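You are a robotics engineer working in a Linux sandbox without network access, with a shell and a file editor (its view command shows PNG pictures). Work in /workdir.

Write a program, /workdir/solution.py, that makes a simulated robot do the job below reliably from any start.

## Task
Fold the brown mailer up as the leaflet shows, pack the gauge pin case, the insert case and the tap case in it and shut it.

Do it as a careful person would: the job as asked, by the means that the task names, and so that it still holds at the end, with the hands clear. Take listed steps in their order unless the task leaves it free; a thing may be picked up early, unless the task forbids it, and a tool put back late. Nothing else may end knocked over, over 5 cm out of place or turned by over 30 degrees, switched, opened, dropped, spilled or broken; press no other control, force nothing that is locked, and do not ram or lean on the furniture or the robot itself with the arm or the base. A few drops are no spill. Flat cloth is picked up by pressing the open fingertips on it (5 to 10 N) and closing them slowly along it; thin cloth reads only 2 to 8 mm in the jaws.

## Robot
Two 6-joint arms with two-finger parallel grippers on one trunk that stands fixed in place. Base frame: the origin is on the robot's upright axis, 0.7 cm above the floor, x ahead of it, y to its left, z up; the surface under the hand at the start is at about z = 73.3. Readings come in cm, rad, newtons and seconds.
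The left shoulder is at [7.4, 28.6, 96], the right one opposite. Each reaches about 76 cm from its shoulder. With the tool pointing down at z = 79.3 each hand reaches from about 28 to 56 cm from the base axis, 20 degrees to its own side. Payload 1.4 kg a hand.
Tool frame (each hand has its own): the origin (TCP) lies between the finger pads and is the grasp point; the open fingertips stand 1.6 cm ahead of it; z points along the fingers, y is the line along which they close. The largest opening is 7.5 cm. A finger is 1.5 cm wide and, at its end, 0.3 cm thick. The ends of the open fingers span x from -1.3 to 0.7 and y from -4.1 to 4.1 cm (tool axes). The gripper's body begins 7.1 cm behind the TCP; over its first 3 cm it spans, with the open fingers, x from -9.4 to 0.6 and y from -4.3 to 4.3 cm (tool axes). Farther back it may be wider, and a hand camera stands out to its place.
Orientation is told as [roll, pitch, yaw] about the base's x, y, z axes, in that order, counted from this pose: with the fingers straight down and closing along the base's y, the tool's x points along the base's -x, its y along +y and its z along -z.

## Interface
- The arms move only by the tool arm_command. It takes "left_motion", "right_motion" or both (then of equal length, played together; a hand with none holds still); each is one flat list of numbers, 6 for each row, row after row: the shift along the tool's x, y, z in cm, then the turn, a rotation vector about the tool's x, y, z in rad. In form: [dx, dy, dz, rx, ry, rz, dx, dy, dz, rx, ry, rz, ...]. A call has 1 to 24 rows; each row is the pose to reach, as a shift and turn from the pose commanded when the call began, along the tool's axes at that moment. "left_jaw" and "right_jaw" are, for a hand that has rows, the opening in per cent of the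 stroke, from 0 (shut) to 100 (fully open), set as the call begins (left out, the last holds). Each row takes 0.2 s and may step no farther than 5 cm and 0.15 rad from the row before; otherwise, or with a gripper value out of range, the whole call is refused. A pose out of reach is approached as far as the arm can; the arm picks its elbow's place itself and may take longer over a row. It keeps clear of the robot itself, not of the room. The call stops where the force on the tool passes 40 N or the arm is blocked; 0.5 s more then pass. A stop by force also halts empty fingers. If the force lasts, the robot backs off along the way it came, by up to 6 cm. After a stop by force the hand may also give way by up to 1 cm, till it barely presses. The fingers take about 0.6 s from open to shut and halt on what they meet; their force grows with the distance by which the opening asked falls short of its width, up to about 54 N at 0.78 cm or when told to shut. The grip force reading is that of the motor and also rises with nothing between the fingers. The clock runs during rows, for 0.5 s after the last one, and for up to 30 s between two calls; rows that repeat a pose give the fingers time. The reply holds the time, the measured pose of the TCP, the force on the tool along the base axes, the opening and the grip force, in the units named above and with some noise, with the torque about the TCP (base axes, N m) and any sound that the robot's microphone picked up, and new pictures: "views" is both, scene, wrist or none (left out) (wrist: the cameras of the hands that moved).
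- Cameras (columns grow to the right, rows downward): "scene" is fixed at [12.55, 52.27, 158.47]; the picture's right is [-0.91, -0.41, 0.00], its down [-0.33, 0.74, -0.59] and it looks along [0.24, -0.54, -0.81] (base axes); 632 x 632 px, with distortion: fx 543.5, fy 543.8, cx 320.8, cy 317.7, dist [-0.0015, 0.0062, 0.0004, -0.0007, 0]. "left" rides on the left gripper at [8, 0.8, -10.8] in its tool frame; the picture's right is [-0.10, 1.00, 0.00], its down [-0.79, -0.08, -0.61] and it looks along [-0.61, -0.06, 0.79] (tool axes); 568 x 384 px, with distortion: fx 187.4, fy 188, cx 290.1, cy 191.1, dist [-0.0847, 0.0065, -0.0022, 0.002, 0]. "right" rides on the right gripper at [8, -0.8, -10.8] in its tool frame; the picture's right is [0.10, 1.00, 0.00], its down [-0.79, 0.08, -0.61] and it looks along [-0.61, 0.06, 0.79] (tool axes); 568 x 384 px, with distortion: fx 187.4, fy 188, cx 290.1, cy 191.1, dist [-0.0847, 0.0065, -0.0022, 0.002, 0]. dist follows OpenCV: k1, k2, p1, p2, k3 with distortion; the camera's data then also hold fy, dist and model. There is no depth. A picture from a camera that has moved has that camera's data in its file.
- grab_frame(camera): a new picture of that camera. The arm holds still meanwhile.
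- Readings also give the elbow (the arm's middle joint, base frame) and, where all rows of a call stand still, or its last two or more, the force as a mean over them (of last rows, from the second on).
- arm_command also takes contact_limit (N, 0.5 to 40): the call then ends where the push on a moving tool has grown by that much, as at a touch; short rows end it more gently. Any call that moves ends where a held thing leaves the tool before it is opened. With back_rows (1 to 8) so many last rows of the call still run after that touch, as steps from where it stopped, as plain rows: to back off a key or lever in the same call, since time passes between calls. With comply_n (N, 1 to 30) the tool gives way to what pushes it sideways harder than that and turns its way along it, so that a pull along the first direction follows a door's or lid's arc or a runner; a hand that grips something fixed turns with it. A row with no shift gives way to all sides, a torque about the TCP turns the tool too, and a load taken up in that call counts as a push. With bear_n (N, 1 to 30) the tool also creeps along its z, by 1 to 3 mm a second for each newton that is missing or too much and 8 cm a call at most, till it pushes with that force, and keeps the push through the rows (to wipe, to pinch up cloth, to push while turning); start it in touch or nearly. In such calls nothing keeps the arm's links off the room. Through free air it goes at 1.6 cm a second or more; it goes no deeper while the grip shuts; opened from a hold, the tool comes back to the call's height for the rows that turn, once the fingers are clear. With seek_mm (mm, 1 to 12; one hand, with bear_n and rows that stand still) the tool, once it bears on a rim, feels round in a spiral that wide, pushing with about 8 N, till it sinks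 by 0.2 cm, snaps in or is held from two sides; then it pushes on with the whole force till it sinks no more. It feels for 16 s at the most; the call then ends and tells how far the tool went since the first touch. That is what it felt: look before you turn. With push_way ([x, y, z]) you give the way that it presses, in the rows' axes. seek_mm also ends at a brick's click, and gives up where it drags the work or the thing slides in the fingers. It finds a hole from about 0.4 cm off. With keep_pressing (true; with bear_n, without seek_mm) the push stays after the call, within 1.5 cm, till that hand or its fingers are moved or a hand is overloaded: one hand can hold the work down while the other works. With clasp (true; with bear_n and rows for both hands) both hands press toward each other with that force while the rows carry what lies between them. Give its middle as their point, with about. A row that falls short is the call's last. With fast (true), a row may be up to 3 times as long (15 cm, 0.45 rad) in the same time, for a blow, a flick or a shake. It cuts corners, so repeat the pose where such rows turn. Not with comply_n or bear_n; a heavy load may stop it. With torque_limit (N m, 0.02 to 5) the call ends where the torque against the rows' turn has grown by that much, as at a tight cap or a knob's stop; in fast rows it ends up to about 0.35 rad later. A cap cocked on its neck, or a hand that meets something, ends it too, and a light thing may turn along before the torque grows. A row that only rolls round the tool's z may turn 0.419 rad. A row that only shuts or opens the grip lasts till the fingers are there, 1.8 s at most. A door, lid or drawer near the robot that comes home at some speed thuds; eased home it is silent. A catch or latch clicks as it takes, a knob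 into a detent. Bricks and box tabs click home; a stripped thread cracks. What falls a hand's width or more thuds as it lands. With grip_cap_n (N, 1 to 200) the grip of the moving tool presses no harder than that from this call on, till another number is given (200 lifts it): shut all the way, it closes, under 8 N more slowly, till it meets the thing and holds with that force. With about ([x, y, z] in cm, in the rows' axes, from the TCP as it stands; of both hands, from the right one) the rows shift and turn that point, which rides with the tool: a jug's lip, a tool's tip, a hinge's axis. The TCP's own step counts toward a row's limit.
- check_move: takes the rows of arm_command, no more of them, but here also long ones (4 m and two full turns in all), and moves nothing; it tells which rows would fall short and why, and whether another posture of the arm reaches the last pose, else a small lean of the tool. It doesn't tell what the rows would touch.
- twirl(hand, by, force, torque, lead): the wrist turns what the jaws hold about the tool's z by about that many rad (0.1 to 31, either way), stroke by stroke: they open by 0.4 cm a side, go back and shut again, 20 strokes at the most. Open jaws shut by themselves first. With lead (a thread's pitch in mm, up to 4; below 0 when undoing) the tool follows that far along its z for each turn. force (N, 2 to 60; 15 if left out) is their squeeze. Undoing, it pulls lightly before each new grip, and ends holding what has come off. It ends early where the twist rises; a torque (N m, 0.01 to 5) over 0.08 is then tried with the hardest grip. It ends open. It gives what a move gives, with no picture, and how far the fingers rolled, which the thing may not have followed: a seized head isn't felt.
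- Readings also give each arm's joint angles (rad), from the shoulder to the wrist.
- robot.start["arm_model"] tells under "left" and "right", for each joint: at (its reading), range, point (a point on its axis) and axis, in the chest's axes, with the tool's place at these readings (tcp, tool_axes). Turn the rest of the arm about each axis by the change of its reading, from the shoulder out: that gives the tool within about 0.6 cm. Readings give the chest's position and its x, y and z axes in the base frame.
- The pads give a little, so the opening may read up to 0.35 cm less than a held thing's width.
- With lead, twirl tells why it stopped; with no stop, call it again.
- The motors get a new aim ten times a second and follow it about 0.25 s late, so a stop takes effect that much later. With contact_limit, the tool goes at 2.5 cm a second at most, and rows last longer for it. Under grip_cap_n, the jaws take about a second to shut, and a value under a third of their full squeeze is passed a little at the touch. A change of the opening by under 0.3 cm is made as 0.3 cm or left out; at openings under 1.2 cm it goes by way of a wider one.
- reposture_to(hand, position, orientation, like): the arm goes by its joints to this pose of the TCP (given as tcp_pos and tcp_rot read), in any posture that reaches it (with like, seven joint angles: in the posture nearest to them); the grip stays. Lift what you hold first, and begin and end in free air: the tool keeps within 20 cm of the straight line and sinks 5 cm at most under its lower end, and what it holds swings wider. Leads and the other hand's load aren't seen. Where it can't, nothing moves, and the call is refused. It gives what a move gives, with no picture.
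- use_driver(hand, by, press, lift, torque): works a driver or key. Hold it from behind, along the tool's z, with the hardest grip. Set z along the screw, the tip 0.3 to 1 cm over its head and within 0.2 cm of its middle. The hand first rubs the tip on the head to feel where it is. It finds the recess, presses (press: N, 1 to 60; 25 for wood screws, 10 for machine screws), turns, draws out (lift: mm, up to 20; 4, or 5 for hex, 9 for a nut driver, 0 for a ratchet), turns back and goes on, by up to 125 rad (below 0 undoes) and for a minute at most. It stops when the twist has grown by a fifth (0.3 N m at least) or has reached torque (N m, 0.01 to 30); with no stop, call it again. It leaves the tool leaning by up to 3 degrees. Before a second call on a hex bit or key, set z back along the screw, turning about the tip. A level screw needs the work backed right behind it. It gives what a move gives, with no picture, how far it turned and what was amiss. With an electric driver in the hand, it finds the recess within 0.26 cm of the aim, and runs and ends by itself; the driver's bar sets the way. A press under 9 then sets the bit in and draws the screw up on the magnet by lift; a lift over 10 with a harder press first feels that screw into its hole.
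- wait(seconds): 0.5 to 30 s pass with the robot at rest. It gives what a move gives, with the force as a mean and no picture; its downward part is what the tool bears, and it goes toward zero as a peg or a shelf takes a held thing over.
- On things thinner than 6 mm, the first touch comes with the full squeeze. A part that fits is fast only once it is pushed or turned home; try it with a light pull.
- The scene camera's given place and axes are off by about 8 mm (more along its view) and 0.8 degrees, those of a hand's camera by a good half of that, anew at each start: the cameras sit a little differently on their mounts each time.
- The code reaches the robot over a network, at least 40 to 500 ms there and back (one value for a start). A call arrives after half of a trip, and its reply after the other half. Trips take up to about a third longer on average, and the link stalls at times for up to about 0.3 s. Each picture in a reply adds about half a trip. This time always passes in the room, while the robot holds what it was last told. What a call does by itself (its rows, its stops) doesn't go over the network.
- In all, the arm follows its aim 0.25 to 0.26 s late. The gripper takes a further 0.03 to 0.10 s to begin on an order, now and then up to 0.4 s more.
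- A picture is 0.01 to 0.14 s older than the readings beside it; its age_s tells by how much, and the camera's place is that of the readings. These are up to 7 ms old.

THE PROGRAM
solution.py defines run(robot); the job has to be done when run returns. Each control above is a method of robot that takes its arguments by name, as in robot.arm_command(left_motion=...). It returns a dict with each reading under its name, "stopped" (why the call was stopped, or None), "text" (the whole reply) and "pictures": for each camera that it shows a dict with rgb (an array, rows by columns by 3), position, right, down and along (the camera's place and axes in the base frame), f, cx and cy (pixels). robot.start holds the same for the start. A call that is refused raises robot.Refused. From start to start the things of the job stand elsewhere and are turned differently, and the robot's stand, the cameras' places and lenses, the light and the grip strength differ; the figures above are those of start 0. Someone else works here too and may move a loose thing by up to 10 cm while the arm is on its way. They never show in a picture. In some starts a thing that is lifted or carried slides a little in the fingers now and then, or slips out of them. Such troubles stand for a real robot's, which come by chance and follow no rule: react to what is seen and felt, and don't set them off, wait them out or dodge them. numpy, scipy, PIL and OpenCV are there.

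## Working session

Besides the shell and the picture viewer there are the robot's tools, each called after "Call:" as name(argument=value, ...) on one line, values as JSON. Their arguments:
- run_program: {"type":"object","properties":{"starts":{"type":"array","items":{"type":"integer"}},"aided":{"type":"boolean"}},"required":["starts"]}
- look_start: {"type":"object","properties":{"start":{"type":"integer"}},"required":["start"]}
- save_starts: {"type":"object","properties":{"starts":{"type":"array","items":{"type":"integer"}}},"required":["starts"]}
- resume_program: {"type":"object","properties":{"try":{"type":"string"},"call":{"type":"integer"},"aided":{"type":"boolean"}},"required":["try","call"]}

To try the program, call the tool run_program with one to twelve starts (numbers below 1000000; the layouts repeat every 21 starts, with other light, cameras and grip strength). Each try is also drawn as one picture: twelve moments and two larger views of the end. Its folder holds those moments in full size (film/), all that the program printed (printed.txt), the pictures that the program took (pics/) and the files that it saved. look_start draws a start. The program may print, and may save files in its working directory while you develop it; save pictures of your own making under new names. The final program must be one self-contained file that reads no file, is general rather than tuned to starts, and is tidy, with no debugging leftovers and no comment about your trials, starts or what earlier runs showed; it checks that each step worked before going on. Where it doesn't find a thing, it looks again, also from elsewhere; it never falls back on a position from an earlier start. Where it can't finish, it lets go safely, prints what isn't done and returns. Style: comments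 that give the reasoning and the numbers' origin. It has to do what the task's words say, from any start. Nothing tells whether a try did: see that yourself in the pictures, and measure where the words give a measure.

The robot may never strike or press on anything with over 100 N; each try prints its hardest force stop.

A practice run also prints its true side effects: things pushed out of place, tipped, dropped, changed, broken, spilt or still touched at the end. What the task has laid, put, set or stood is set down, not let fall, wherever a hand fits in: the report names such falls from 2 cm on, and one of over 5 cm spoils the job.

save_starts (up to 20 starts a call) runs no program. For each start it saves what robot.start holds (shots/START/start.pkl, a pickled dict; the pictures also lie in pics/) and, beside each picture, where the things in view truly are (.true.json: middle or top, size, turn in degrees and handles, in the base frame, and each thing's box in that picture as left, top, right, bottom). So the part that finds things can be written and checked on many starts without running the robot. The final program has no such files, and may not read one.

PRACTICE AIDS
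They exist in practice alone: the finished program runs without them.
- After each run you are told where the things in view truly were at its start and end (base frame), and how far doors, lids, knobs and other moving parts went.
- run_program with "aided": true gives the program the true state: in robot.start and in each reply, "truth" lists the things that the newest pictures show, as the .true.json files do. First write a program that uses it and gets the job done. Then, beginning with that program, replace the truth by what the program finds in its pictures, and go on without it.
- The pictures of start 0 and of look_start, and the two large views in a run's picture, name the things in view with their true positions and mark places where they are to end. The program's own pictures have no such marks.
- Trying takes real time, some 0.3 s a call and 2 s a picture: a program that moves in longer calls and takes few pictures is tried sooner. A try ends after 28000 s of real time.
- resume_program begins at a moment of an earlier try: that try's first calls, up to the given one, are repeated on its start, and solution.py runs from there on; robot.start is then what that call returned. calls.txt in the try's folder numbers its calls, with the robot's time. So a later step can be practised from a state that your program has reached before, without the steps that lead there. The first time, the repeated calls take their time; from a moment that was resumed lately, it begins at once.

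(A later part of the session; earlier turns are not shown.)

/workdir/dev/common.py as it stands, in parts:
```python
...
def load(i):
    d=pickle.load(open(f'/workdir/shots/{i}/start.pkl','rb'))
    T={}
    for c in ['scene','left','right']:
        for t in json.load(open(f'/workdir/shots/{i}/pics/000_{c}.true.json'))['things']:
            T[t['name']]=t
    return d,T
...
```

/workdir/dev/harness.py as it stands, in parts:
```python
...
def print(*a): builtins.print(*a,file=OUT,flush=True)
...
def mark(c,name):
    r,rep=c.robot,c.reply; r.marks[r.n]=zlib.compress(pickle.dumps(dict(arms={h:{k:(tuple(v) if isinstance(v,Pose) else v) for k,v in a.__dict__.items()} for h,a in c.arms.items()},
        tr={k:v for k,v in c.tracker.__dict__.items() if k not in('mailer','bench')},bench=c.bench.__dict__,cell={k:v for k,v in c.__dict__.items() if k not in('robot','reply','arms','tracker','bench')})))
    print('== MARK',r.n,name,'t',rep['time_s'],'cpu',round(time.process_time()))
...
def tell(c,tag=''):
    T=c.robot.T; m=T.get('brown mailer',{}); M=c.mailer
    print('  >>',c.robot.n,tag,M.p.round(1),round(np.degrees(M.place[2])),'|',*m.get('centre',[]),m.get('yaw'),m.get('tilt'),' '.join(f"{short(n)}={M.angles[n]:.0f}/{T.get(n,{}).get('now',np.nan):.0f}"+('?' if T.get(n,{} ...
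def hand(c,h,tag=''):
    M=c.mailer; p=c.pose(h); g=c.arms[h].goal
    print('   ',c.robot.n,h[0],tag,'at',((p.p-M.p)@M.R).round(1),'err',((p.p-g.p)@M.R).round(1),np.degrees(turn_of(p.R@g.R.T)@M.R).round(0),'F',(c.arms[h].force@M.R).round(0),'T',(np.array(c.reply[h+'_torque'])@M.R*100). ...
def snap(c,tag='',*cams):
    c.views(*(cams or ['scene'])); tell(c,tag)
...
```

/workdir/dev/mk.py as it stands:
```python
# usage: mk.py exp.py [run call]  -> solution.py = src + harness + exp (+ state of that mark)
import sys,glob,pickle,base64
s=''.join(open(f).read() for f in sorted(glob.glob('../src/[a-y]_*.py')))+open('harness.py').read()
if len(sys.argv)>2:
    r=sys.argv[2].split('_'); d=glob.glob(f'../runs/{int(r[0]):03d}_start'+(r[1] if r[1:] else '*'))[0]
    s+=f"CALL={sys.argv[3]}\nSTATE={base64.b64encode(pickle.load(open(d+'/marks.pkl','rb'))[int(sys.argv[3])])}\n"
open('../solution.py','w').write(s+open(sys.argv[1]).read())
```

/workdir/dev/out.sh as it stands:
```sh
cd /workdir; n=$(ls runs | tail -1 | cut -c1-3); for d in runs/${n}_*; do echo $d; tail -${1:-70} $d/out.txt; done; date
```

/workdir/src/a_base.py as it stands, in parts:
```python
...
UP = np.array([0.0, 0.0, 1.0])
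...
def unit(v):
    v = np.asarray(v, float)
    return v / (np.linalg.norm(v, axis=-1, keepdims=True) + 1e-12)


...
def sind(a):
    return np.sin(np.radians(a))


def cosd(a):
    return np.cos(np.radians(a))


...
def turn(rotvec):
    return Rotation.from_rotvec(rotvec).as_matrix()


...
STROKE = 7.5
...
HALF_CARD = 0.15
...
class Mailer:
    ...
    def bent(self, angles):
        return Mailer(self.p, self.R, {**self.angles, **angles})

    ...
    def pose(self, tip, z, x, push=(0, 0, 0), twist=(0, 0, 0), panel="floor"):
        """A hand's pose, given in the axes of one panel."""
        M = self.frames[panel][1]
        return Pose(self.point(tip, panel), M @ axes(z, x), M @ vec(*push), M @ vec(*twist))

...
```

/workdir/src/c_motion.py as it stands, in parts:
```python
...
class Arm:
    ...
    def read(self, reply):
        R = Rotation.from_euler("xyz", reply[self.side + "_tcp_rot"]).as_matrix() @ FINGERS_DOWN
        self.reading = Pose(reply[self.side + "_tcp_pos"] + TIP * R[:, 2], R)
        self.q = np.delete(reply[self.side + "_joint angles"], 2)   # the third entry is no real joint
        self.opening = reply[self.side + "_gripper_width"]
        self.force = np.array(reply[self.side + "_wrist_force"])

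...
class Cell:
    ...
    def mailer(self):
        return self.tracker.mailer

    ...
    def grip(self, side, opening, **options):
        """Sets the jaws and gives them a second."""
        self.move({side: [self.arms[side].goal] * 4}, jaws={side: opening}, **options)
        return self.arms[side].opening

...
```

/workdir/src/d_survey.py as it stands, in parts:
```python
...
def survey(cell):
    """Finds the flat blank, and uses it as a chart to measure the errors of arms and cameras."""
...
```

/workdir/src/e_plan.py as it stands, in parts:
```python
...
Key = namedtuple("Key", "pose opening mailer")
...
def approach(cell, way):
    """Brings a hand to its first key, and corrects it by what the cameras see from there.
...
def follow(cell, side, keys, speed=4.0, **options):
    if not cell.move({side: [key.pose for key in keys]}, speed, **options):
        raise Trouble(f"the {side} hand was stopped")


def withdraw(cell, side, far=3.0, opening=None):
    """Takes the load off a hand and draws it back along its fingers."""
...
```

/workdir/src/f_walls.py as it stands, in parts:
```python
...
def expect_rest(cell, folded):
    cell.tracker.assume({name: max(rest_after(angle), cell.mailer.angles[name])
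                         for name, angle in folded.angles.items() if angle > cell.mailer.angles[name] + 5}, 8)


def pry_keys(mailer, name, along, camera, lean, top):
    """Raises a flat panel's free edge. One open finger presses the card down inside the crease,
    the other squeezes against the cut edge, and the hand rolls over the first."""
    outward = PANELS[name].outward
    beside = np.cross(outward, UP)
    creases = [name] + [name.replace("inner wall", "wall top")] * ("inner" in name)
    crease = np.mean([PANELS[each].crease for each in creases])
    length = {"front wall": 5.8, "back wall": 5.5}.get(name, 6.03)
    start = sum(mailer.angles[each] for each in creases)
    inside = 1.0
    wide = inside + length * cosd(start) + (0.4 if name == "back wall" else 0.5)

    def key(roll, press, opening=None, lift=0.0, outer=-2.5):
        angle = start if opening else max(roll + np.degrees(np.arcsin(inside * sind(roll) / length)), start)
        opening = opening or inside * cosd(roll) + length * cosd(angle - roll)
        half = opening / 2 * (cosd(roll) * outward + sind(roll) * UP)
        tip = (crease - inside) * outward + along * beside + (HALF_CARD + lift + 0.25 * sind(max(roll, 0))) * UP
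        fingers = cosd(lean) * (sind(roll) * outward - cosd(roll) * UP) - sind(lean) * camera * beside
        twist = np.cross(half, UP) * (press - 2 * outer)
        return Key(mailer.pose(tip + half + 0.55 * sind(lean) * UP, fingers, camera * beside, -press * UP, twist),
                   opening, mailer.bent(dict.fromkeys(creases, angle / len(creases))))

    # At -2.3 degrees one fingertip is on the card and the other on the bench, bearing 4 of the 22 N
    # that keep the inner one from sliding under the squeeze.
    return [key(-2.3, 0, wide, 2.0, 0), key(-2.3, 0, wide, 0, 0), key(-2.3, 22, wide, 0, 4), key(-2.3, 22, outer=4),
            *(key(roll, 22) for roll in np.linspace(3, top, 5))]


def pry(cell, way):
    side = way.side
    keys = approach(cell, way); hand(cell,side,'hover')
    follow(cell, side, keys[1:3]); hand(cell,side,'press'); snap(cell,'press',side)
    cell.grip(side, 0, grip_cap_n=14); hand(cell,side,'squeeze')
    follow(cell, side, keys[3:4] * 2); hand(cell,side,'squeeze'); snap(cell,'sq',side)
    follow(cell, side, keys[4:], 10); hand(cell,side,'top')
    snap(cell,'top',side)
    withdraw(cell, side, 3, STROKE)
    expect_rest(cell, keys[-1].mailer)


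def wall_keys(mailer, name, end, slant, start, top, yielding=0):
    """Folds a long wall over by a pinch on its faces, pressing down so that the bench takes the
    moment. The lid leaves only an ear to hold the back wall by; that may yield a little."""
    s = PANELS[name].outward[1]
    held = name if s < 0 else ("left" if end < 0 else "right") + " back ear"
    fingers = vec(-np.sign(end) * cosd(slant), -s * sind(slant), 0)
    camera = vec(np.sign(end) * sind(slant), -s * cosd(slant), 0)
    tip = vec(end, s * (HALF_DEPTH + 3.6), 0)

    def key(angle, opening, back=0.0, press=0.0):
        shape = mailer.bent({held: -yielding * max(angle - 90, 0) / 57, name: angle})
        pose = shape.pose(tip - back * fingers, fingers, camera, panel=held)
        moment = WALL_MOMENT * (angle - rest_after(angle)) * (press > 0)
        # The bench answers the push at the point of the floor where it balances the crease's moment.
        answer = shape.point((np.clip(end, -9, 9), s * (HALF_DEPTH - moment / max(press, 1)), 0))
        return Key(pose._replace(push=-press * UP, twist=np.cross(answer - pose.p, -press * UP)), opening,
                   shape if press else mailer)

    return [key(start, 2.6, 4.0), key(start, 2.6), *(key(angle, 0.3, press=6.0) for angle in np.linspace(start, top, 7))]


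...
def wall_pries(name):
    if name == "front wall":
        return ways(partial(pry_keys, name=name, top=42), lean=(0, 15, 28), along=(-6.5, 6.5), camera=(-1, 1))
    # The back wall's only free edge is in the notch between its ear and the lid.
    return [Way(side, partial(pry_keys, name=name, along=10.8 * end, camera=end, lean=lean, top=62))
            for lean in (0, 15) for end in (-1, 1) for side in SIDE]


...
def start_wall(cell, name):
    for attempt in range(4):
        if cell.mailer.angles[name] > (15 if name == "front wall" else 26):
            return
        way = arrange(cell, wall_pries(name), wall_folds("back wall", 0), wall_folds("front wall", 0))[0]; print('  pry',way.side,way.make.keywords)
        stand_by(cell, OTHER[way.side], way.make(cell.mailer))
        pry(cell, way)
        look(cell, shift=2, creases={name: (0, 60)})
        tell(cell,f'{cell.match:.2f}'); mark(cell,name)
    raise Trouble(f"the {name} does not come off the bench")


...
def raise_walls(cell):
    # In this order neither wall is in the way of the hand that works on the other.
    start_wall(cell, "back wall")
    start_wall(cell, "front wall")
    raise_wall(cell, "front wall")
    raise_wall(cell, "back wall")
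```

```bash
cd /workdir/dev; sh out.sh 90
```

```text
runs/022_start3
  drag [  41.62    1.09 -109.77] [  45.     -3.   -115.01] goal [  45.     -3.   -115.01]
  >> 30 dragged 0.94 [44.7 -2.2 74.3] -113 | 45.0 -2.5 74.2 -113.0 0 
== MARK 31 placed t 49.7 cpu 1
front wall {'S': 14, 'yaw': 0, 'lean': 0, 'outer': 4, 'press': 22} w 6.19 T 67 -> [17.0, 17.1, 17.1] 6.13 8.9
front wall {'S': 8, 'yaw': 0, 'lean': 0, 'outer': 4, 'press': 22} w 6.09 T 58 -> [17.3, 17.4, 17.4] 5.82 7.6
front wall {'S': 24, 'yaw': 0, 'lean': 0, 'outer': 4, 'press': 28} w 6.05 T 96 -> [15.3, 15.3, 15.3] 5.48 23.4
front wall {'S': 14, 'yaw': -8, 'lean': 0, 'outer': 4, 'press': 22} w 6.24 T 78 -> [20.8, 20.9, 20.9] 6.15 9.1
front wall {'S': 14, 'yaw': 8, 'lean': 0, 'outer': 4, 'press': 22} w 6.13 T 74 -> [24.1, 24.1, 24.1] 6.01 13.0
front wall {'S': 14, 'yaw': 0, 'lean': 10, 'outer': 4, 'press': 22} w 6.03 T 68 -> [26.1, 26.1, 26.2] 5.88 9.0
front wall {'S': 14, 'yaw': 0, 'lean': -10, 'outer': 4, 'press': 22} w 5.88 T 60 -> [26.9, 27.0, 27.0] 5.71 8.5
front wall {'S': 14, 'yaw': 0, 'lean': 0, 'outer': 10, 'press': 22} w 6.26 T 83 -> [29.2, 29.2, 29.2] 5.94 8.7
back wall {'S': 14, 'yaw': 0, 'lean': 0, 'outer': 4, 'press': 22} w 5.92 T -58 -> [1.0] 5.71 0.0
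back wall {'S': 8, 'yaw': 0, 'lean': 0, 'outer': 4, 'press': 22} w 6.11 T -55 -> [0.0] 4.54 0.1
back wall {'S': 24, 'yaw': 0, 'lean': 0, 'outer': 4, 'press': 28} w 5.96 T -69 -> [1.0] 3.89 0.1
back wall {'S': 14, 'yaw': -8, 'lean': 0, 'outer': 4, 'press': 22} w 6.09 T -46 -> [12.1, 12.1, 12.1] 5.92 8.3
back wall {'S': 14, 'yaw': 8, 'lean': 0, 'outer': 4, 'press': 22} w 6.24 T -42 -> [0.9] 4.91 0.0
back wall {'S': 14, 'yaw': 0, 'lean': 10, 'outer': 4, 'press': 22} w 6.11 T -55 -> [0.8] 3.28 0.0
back wall {'S': 14, 'yaw': 0, 'lean': -10, 'outer': 4, 'press': 22} w 5.94 T -46 -> [15.1, 15.1, 15.1] 5.1 13.3
back wall {'S': 14, 'yaw': 0, 'lean': 0, 'outer': 10, 'press': 22} w 6.17 T -26 -> [17.4, 17.4, 17.4] 6.07 10.1
== MARK 242 end t 389.1 cpu 3
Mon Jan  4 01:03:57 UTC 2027
```

```bash
cd /workdir/dev; python - <<'E'
f='../src/f_walls.py'; s=open(f).read()
s=s.replace("def pry_keys(mailer, name, along, camera, lean, top):","def pry_keys(mailer, name, along, camera, lean, top, skew=0):")
s=s.replace('''        return Key(mailer.pose(tip + half + 0.55 * sind(lean) * UP, fingers, camera * beside, -press * UP, twist),
''','''        spin = turn(np.radians(skew) * np.cross(beside, unit(half)))
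        return Key(mailer.pose(tip + 2 * half - spin @ half + 0.55 * sind(abs(lean)) * UP, spin @ fingers,
                               spin @ beside * camera, -press * UP, twist),
''')
s=s.replace("key(-2.3, 0, wide, 2.0, 0), key(-2.3, 0, wide, 0, 0), key(-2.3, 22, wide, 0, 4), key(-2.3, 22, outer=4)","key(-2.6, 0, wide, 1.5, 0), key(-2.6, 0, wide, 0, 0), key(-2.6, 24, wide, 0, 8), key(-2.6, 24, outer=8)")
s=s.replace("inside = 1.0","inside = 0.7").replace('"back wall": 5.5}','"back wall": 5.55}')
s=s.replace("lean=lean, top=62))\n            for lean in (0, 15) for end","lean=-4, top=62, skew=-6 * end))\n            for end")
s=s.replace("; snap(cell,'press',side)","").replace("    follow(cell, side, keys[3:4] * 2); hand(cell,side,'squeeze'); snap(cell,'sq',side)\n","").replace("keys[4:], 10","keys[3:], 6").replace("grip_cap_n=14","grip_cap_n=16")
open(f,'w').write(s)
E
cat > x5.py <<'E'
def main(c):
    if 'STATE' not in globals():
        survey(c); tell(c,'survey'); print(c.bench.edge,'leaflet',c.obstacles['leaflet'][:,0].min(initial=99)-3)
        for n,k in c.cases.items(): t=c.robot.T.get(n,{}); print('  ',n,k.p,round(np.degrees(k.yaw)%180),t.get('centre'),t.get('yaw',0)%180)
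        mark(c,'surveyed')
    raise_walls(c)
E
python mk.py x5.py 20_3 21
```

```text
(no output)
```

Call:
resume_program(try="020_start3", call=21, aided=true)

```text
start 3: the program ran to its end; ended at 180 s after 85 calls; force stops 0; side effects: none; picture: runs/023_start3/film.png
truly, at the start (base frame, cm): brown mailer middle [42.0, 0.8, 74.2], turned -110.0 degrees; gauge pin case middle [44.8, -24.6, 74.9], turned -126.0 degrees; brown mailer inside top [42.4, 0.6, 74.4], turned -110.0 degrees; insert case middle [55.7, 45.8, 74.9], turned -39.0 degrees; tap case middle [61.0, -29.6, 74.9], turned -155.0 degrees; brown mailer front wall middle [34.2, 3.6, 74.2], turned to 0.0 degrees (shut 90.0, open 0.0); brown mailer left front ear middle [38.4, 14.7, 74.2], turned to -0.0 degrees (shut 90.0, open 0.0); brown mailer right front ear middle [30.3, -7.6, 74.2], turned to -0.0 degrees (shut 90.0, open 0.0); brown mailer left outer wall middle [46.4, 12.8, 74.2], turned to -0.0 degrees (shut 90.0, open 0.0); brown mailer left wall top middle [47.5, 15.8, 74.2], turned to 0.0 degrees (shut 90.0, open 0.0); brown mailer right outer wall middle [37.7, -11.2, 74.2], turned to -0.0 degrees (shut 90.0, open 0.0); brown mailer left inner wall middle [48.6, 18.8, 74.2], turned to 0.0 degrees (shut 90.0, open 0.0); brown mailer right wall top middle [36.6, -14.3, 74.2], turned to 0.0 degrees (shut 90.0, open 0.0); brown mailer back wall middle [49.8, -2.1, 74.2], turned to -0.0 degrees (shut 90.0, open 0.0); brown mailer right inner wall middle [35.5, -17.2, 74.2], turned to 0.0 degrees (shut 90.0, open 0.0); brown mailer left back ear middle [53.7, 9.1, 74.2], turned to 0.0 degrees (shut 90.0, open 0.0)
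truly, at the end (base frame, cm): brown mailer middle [47.7, -1.1, 74.2], turned -131.0 degrees; gauge pin case middle [44.8, -24.6, 74.9], turned -126.0 degrees; brown mailer inside top [48.0, -1.4, 74.4], turned -131.0 degrees; insert case middle [55.7, 45.8, 74.9], turned -39.0 degrees; tap case middle [61.0, -29.6, 74.9], turned -155.0 degrees; brown mailer right outer wall middle [39.3, -10.7, 74.2], turned to -0.0 degrees (shut 90.0, open 0.0); brown mailer right back ear middle [45.7, -15.1, 75.7], turned to 3.7 degrees (shut 90.0, open 0.0); brown mailer right wall top middle [37.2, -13.1, 74.2], turned to 1.2 degrees (shut 90.0, open 0.0); brown mailer right inner wall middle [35.1, -15.5, 74.3], turned to 0.6 degrees (shut 90.0, open 0.0); brown mailer right front ear middle [33.8, -4.6, 74.3], turned to 1.0 degrees (shut 90.0, open 0.0); brown mailer back wall middle [53.7, -6.3, 75.7], turned to 29.7 degrees (shut 90.0, open 0.0); brown mailer right lid wing middle [51.9, -19.2, 79.7], turned to -0.8 degrees (shut 90.0, open 0.0); brown mailer front wall middle [41.5, 4.4, 74.3], turned to 1.2 degrees (shut 90.0, open 0.0); brown mailer lid middle [59.0, -11.0, 79.7], turned to -0.0 degrees (shut 90.0, open 0.0); brown mailer tuck flap middle [64.1, -15.4, 83.6], turned to 0.1 degrees (shut 90.0, open 0.0); brown mailer left back ear middle [61.4, 2.7, 75.6], turned to -0.0 degrees (shut 90.0, open 0.0)
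truly, parts that move: brown mailer front wall turns from 90 (shut) to 0 (open) degrees: 0 at the start, 0 to 1.6 on the way, 1.2 at the end; brown mailer left front ear turns from 90 (shut) to 0 (open) degrees: -0 at the start, -0 to -0 on the way, 0 at the end; brown mailer right front ear turns from 90 (shut) to 0 (open) degrees: -0 at the start, -0 to 1 on the way, 1 at the end; brown mailer left outer wall turns from 90 (shut) to 0 (open) degrees: -0 at the start, -0 to -0 on the way, 0 at the end; brown mailer left wall top turns from 90 (shut) to 0 (open) degrees: 0 at the start, 0 to 0 on the way, -0 at the end; brown mailer right outer wall turns from 90 (shut) to 0 (open) degrees: -0 at the start, -0.2 to 0.7 on the way, -0 at the end; brown mailer left inner wall turns from 90 (shut) to 0 (open) degrees: 0 at the start, 0 to 0 on the way, -0 at the end; brown mailer right wall top turns from 90 (shut) to 0 (open) degrees: 0 at the start, 0 to 1.2 on the way, 1.2 at the end
```

```bash
cd /workdir/dev; sh out.sh 90
```

```text
runs/023_start3
  drag [  41.62    1.09 -109.77] [  48.      0.   -135.01] goal [  48.      0.   -135.01]
  >> 31 dragged 0.98 [46.6 -0.8 74.3] -127 | 47.0 -1.2 74.2 -128.0 0 
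  pry right {'name': 'back wall', 'along': 10.8, 'camera': 1, 'lean': -4, 'top': 62, 'skew': -6}
    41 r hover at [10.5  8.1  1.5] err [ 0.   0.  -0.1] [0. 0. 0.] F [ 1.  1. -0.] T [7. 3. 7.] w 6.66
    42 r press at [10.5  7.9 -0.4] err [ 0.  -0.2 -0.4] [ 0. -0.  0.] F [-1.  0. 24.] T [28.  3. -1.] w 6.64
    43 r squeeze at [10.6  8.  -0.4] err [ 0.1 -0.1 -0.4] [ 0. -1.  0.] F [-3.  3. 25.] T [-37.   3.  -2.] w 6.05
    44 r top at [10.1  4.8 -0. ] err [-0.4 -1.3 -3. ] [-6.  2.  1.] F [ 2.  1. 16.] T [  2. -20.  15.] w 0.0
  >> 45 top [46.6 -0.9 74.3] -128 | 47.2 -1.4 74.2 -127.0 0 
  >> 51 0.96 [46.6 -1.1 74.3] -127 | 47.1 -1.4 74.2 -128.0 0 
== MARK 51 back wall t 85.0 cpu 2
  pry right {'name': 'back wall', 'along': 10.8, 'camera': 1, 'lean': -4, 'top': 62, 'skew': -6}
    59 r hover at [10.4  8.   1.4] err [-0.1 -0.  -0.1] [0. 0. 0.] F [-1. -1.  2.] T [-5. -0.  7.] w 6.57
    60 r press at [10.3  7.9 -0.3] err [-0.2 -0.1 -0.4] [-0.  0.  0.] F [ 1. -3. 25.] T [45.  3.  9.] w 6.55
    61 r squeeze at [10.4  8.1 -0.4] err [-0.1  0.1 -0.4] [-0.  0.  0.] F [-2.  2. 25.] T [-43.  10.   2.] w 5.48
    62 r top at [10.1  5.2  0. ] err [-0.4 -0.9 -3. ] [-5.  2.  0.] F [ 0.  2. 17.] T [  5. -20.  15.] w 0.04
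  >> 63 top [46.6 -1.2 74.3] -127 | 47.4 -1.5 74.2 -128.0 0 
  >> 69 0.94 [46.8 -1.1 74.3] -129 | 47.3 -1.4 74.2 -129.0 0 
== MARK 69 back wall t 115.6 cpu 3
  pry right {'name': 'back wall', 'along': 10.8, 'camera': 1, 'lean': -4, 'top': 62, 'skew': -6}
    76 r hover at [10.5  8.   1.5] err [ 0.1 -0.  -0. ] [-0. -0.  0.] F [ 1. -2. -3.] T [ 3.  1. -5.] w 6.59
    77 r press at [10.4  8.  -0.4] err [-0.1 -0.1 -0.4] [-0.  0.  0.] F [-4.  1. 24.] T [17.  4.  7.] w 6.57
    78 r squeeze at [10.4  8.3 -0.4] err [-0.1  0.2 -0.5] [-0.  0.  1.] F [-2.  2. 25.] T [-46.   5.   4.] w 5.42
    79 r top at [10.4  5.7  0.9] err [-0.1 -0.4 -2.1] [-3.  1. -0.] F [ 0.  3. 17.] T [  4. -15.   4.] w 2.33
  >> 80 top [46.8 -1.2 74.3] -128 | 48.0 -1.6 74.2 -132.0 0 BW=-0/15 RBE=0/3
  >> 86 0.84 [47.4 -1.3 74.3] -132 | 48.0 -1.6 74.2 -132.0 0 BW=14/15 RBE=0/3
== MARK 86 back wall t 146.7 cpu 3
  pry right {'name': 'back wall', 'along': 10.8, 'camera': 1, 'lean': -4, 'top': 62, 'skew': -6}
    96 r hover at [10.3  8.1  1.7] err [-0.2  0.1  0.2] [ 0.  1. -0.] F [ 5. -3.  2.] T [ 3. -7.  7.] w 6.59
    97 r press at [10.8  7.7 -0.4] err [ 0.3 -0.3 -0.5] [-0. -1. -0.] F [ 3. -4. 26.] T [40. 18. 12.] w 6.59
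    98 r squeeze at [10.8  7.9 -0.4] err [ 0.3 -0.  -0.4] [-0. -1. -0.] F [ 1.  1. 25.] T [-27.   6.   7.] w 5.84
    99 r top at [10.7  6.2  2. ] err [ 0.2  0.1 -1. ] [-2.  0. -1.] F [ 5.  5. 22.] T [-29.  39.  29.] w 5.02
  >> 100 top [47.6 -1.8 74.3] -132 | 48.1 -1.8 74.2 -132.0 0 BW=14/73 RBE=0/6
  >> 106 0.90 [47.2 -0.8 74.2] -131 | 47.7 -1.1 74.2 -131.0 0 BW=29/30 RBE=0/4
== MARK 106 back wall t 179.8 cpu 4
Traceback (most recent call last):
  File "solution.py", line 1489, in run
    try: main(c); mark(c,'end')
         ~~~~^^^
  File "solution.py", line 1512, in main
    raise_walls(c)
    ~~~~~~~~~~~^^^
  File "solution.py", line 1443, in raise_walls
    start_wall(cell, "back wall")
    ~~~~~~~~~~^^^^^^^^^^^^^^^^^^^
  File "solution.py", line 1424, in start_wall
    raise Trouble(f"the {name} does not come off the bench")
<run_path>.Trouble: the back wall does not come off the bench

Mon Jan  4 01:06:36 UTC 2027
```

```bash
cd /workdir/dev; python - <<'E'
f='../src/f_walls.py'; s=open(f).read()
i=s.index('    inside = 0.7'); j=s.index('def wall_keys')
s=s[:i]+'''    inside = 1.0

    def key(roll, press, outer, lift=0.0):
        """outer is the part of the press that the outer finger bears."""
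        angle = max(roll + np.degrees(np.arcsin(inside * sind(roll) / length)), start)
        opening = inside * cosd(roll) + length * cosd(angle - roll)
        half = opening / 2 * (cosd(roll) * outward + sind(roll) * UP)
        spin = turn(np.radians(skew) * np.cross(beside, unit(half)))
        lift += HALF_CARD + 0.25 * sind(max(roll, 0)) + 0.55 * sind(abs(lean))
        tip = (crease - inside) * outward + along * beside + lift * UP + 2 * half - spin @ half
        fingers = cosd(lean) * (sind(roll) * outward - cosd(roll) * UP) - sind(lean) * camera * beside
        pose = mailer.pose(tip, spin @ fingers, spin @ beside * camera, -press * UP,
                           np.cross(spin @ half, UP) * (press - 2 * outer))
        return Key(pose, opening + 0.9 * (roll < 0), mailer.bent(dict.fromkeys(creases, angle / len(creases))))

    # At -2.4 degrees one fingertip is on the card and the other on the bench. Both slide a little as
    # the jaws shut, which evens out their load. 22 N then keep the inner one from sliding on.
    return [key(-2.4, 0, 0, 1.5), key(-2.4, 0, 0), key(-2.4, 18, 7), key(0, 22, 0),
            *(key(roll, 22, -2.5) for roll in np.linspace(4, top, 5))]


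def pry(cell, way):
    side = way.side
    keys = approach(cell, way)
    follow(cell, side, keys[1:3]); hand(cell,side,'press')
    cell.grip(side, 0, grip_cap_n=16); hand(cell,side,f'squeeze {cell.reply[side+"_grasp_force"]}')
    follow(cell, side, keys[3:], 6); hand(cell,side,'top')
    snap(cell,'top',side)
    withdraw(cell, side, 3, STROKE)
    expect_rest(cell, keys[-1].mailer)


'''+s[j:]
s=s.replace('''    for attempt in range(4):
        if cell.mailer.angles[name] > (15''','''    for attempt in range(7):
        if cell.mailer.angles[name] > (15''')
open(f,'w').write(s)
E
python mk.py x5.py
```

```text
(no output)
```

Call:
run_program(starts=[3,14], aided=true)

```text
start 3: the program ran to its end; ended at 210 s after 128 calls; force stops 0; side effects: none; picture: runs/024_start3/film.png
truly, at the start (base frame, cm): brown mailer middle [42.0, 0.8, 74.2], turned -110.0 degrees; gauge pin case middle [44.8, -24.6, 74.9], turned -126.0 degrees; brown mailer inside top [42.4, 0.6, 74.4], turned -110.0 degrees; insert case middle [55.7, 45.8, 74.9], turned -39.0 degrees; tap case middle [61.0, -29.6, 74.9], turned -155.0 degrees; brown mailer front wall middle [34.2, 3.6, 74.2], turned to 0.0 degrees (shut 90.0, open 0.0); brown mailer left front ear middle [38.4, 14.7, 74.2], turned to -0.0 degrees (shut 90.0, open 0.0); brown mailer right front ear middle [30.3, -7.6, 74.2], turned to -0.0 degrees (shut 90.0, open 0.0); brown mailer left outer wall middle [46.4, 12.8, 74.2], turned to -0.0 degrees (shut 90.0, open 0.0); brown mailer left wall top middle [47.5, 15.8, 74.2], turned to 0.0 degrees (shut 90.0, open 0.0); brown mailer right outer wall middle [37.7, -11.2, 74.2], turned to -0.0 degrees (shut 90.0, open 0.0); brown mailer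 left inner wall middle [48.6, 18.8, 74.2], turned to 0.0 degrees (shut 90.0, open 0.0); brown mailer right wall top middle [36.6, -14.3, 74.2], turned to 0.0 degrees (shut 90.0, open 0.0); brown mailer back wall middle [49.8, -2.1, 74.2], turned to -0.0 degrees (shut 90.0, open 0.0); brown mailer right inner wall middle [35.5, -17.2, 74.2], turned to 0.0 degrees (shut 90.0, open 0.0); brown mailer left back ear middle [53.7, 9.1, 74.2], turned to 0.0 degrees (shut 90.0, open 0.0)
truly, at the end (base frame, cm): brown mailer middle [46.4, 0.2, 74.2], turned -128.0 degrees; gauge pin case middle [44.8, -24.6, 74.9], turned -126.0 degrees; brown mailer inside top [46.7, 0.0, 74.4], turned -128.0 degrees; insert case middle [55.7, 45.8, 74.9], turned -39.0 degrees; tap case middle [61.0, -29.6, 74.9], turned -155.0 degrees; brown mailer left front ear middle [47.4, 14.6, 74.4], turned to 0.1 degrees (shut 90.0, open 0.0); brown mailer front wall middle [39.9, 5.4, 74.4], turned to 3.5 degrees (shut 90.0, open 0.0); brown mailer left outer wall middle [54.3, 10.2, 74.2], turned to 0.1 degrees (shut 90.0, open 0.0); brown mailer left wall top middle [56.3, 12.8, 74.2], turned to -0.0 degrees (shut 90.0, open 0.0); brown mailer left inner wall middle [58.3, 15.3, 74.2], turned to 0.0 degrees (shut 90.0, open 0.0); brown mailer left back ear middle [59.9, 4.7, 75.6], turned to -0.0 degrees (shut 90.0, open 0.0); brown mailer back wall middle [52.7, -4.7, 75.6], turned to 28.7 degrees (shut 90.0, open 0.0); brown mailer right front ear middle [32.7, -4.0, 74.4], turned to 1.0 degrees (shut 90.0, open 0.0); brown mailer right outer wall middle [38.5, -9.8, 74.2], turned to 0.1 degrees (shut 90.0, open 0.0); brown mailer left lid wing middle [65.0, -0.7, 79.5], turned to 0.5 degrees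 (shut 90.0, open 0.0); brown mailer lid middle [58.3, -9.1, 79.5], turned to -0.4 degrees (shut 90.0, open 0.0)
truly, parts that move: brown mailer front wall turns from 90 (shut) to 0 (open) degrees: 0 at the start, 0 to 3.5 on the way, 3.5 at the end; brown mailer left front ear turns from 90 (shut) to 0 (open) degrees: -0 at the start, -0 to 0.1 on the way, 0.1 at the end; brown mailer right front ear turns from 90 (shut) to 0 (open) degrees: -0 at the start, -0 to 1.2 on the way, 1 at the end; brown mailer left outer wall turns from 90 (shut) to 0 (open) degrees: -0 at the start, -0 to 0.1 on the way, 0.1 at the end; brown mailer left wall top turns from 90 (shut) to 0 (open) degrees: 0 at the start, 0 to 0 on the way, -0 at the end; brown mailer right outer wall turns from 90 (shut) to 0 (open) degrees: -0 at the start, -0.3 to 1.1 on the way, 0.1 at the end; brown mailer left inner wall turns from 90 (shut) to 0 (open) degrees: 0 at the start, 0 to 0 on the way, 0 at the end; brown mailer right wall top turns from 90 (shut) to 0 (open) degrees: 0 at the start, 0 to 1.1 on the way, 1.1 at the end

start 14: the program ran to its end; ended at 464 s after 225 calls; force stops 0; side effects: none; picture: runs/024_start14/film.png
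truly, at the start (base frame, cm): brown mailer middle [46.9, -3.1, 74.6], turned -109.0 degrees; gauge pin case middle [39.8, -37.7, 75.3], turned 148.0 degrees; brown mailer inside top [47.3, -3.3, 74.8], turned -109.0 degrees; insert case middle [55.3, 27.9, 75.3], turned -166.0 degrees; tap case middle [50.8, -49.3, 75.3], turned 100.0 degrees; brown mailer right inner wall middle [40.6, -21.2, 74.6], turned to 0.0 degrees (shut 90.0, open 0.0); brown mailer right wall top middle [41.6, -18.2, 74.6], turned to 0.0 degrees (shut 90.0, open 0.0); brown mailer right front ear middle [35.3, -11.6, 74.6], turned to -0.0 degrees (shut 90.0, open 0.0); brown mailer right outer wall middle [42.7, -15.2, 74.6], turned to -0.0 degrees (shut 90.0, open 0.0); brown mailer front wall middle [39.1, -0.4, 74.6], turned to 0.0 degrees (shut 90.0, open 0.0); brown mailer left front ear middle [43.1, 10.8, 74.6], turned to -0.0 degrees (shut 90.0, open 0.0); brown mailer right back ear middle [50.7, -17.0, 74.6], turned to 0.0 degrees (shut 90.0, open 0.0); brown mailer left outer wall middle [51.1, 8.9, 74.6], turned to -0.0 degrees (shut 90.0, open 0.0); brown mailer left wall top middle [52.2, 12.0, 74.6], turned to 0.0 degrees (shut 90.0, open 0.0); brown mailer right lid wing middle [58.9, -18.8, 74.6], turned to 0.0 degrees (shut 90.0, open 0.0); brown mailer left inner wall middle [53.2, 15.0, 74.6], turned to 0.0 degrees (shut 90.0, open 0.0)
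truly, at the end (base frame, cm): brown mailer middle [49.9, -1.1, 74.6], turned -126.0 degrees; gauge pin case middle [39.8, -37.7, 75.3], turned 148.0 degrees; brown mailer inside top [50.2, -1.3, 74.8], turned -126.0 degrees; insert case middle [55.3, 27.9, 75.3], turned -166.0 degrees; tap case middle [50.8, -49.3, 75.3], turned 100.0 degrees; brown mailer right front ear middle [36.4, -5.8, 75.3], turned to 0.3 degrees (shut 90.0, open 0.0); brown mailer right outer wall middle [42.3, -11.3, 74.6], turned to 0.6 degrees (shut 90.0, open 0.0); brown mailer right wall top middle [40.4, -13.9, 74.7], turned to 1.0 degrees (shut 90.0, open 0.0); brown mailer front wall middle [43.3, 3.8, 75.3], turned to 14.5 degrees (shut 90.0, open 0.0); brown mailer right inner wall middle [38.5, -16.5, 74.8], turned to 0.4 degrees (shut 90.0, open 0.0); brown mailer right back ear middle [49.1, -15.2, 76.1], turned to 7.4 degrees (shut 90.0, open 0.0); brown mailer back wall middle [56.3, -5.8, 75.9], turned to 27.1 degrees (shut 90.0, open 0.0); brown mailer right lid wing middle [55.8, -18.9, 79.6], turned to -1.4 degrees (shut 90.0, open 0.0); brown mailer left front ear middle [50.4, 13.3, 75.3], turned to 0.4 degrees (shut 90.0, open 0.0); brown mailer lid middle [62.2, -10.1, 79.6], turned to -0.7 degrees (shut 90.0, open 0.0); brown mailer left outer wall middle [57.4, 9.2, 74.6], turned to 0.0 degrees (shut 90.0, open 0.0)
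truly, parts that move: brown mailer right inner wall turns from 90 (shut) to 0 (open) degrees: 0 at the start, 0 to 0.5 on the way, 0.4 at the end; brown mailer right wall top turns from 90 (shut) to 0 (open) degrees: 0 at the start, 0 to 1.2 on the way, 1 at the end; brown mailer right front ear turns from 90 (shut) to 0 (open) degrees: -0 at the start, -0 to 0.3 on the way, 0.3 at the end; brown mailer right outer wall turns from 90 (shut) to 0 (open) degrees: -0 at the start, -1.4 to 2.9 on the way, 0.6 at the end; brown mailer front wall turns from 90 (shut) to 0 (open) degrees: 0 at the start, 0 to 42.5 on the way, 14.5 at the end; brown mailer left front ear turns from 90 (shut) to 0 (open) degrees: -0 at the start, -0 to 0.4 on the way, 0.4 at the end; brown mailer right back ear turns from 90 (shut) to 0 (open) degrees: 0 at the start, 0 to 21.4 on the way, 7.4 at the end; brown mailer left outer wall turns from 90 (shut) to 0 (open) degrees: -0 at the start, -0 to 0.2 on the way, 0 at the end
```

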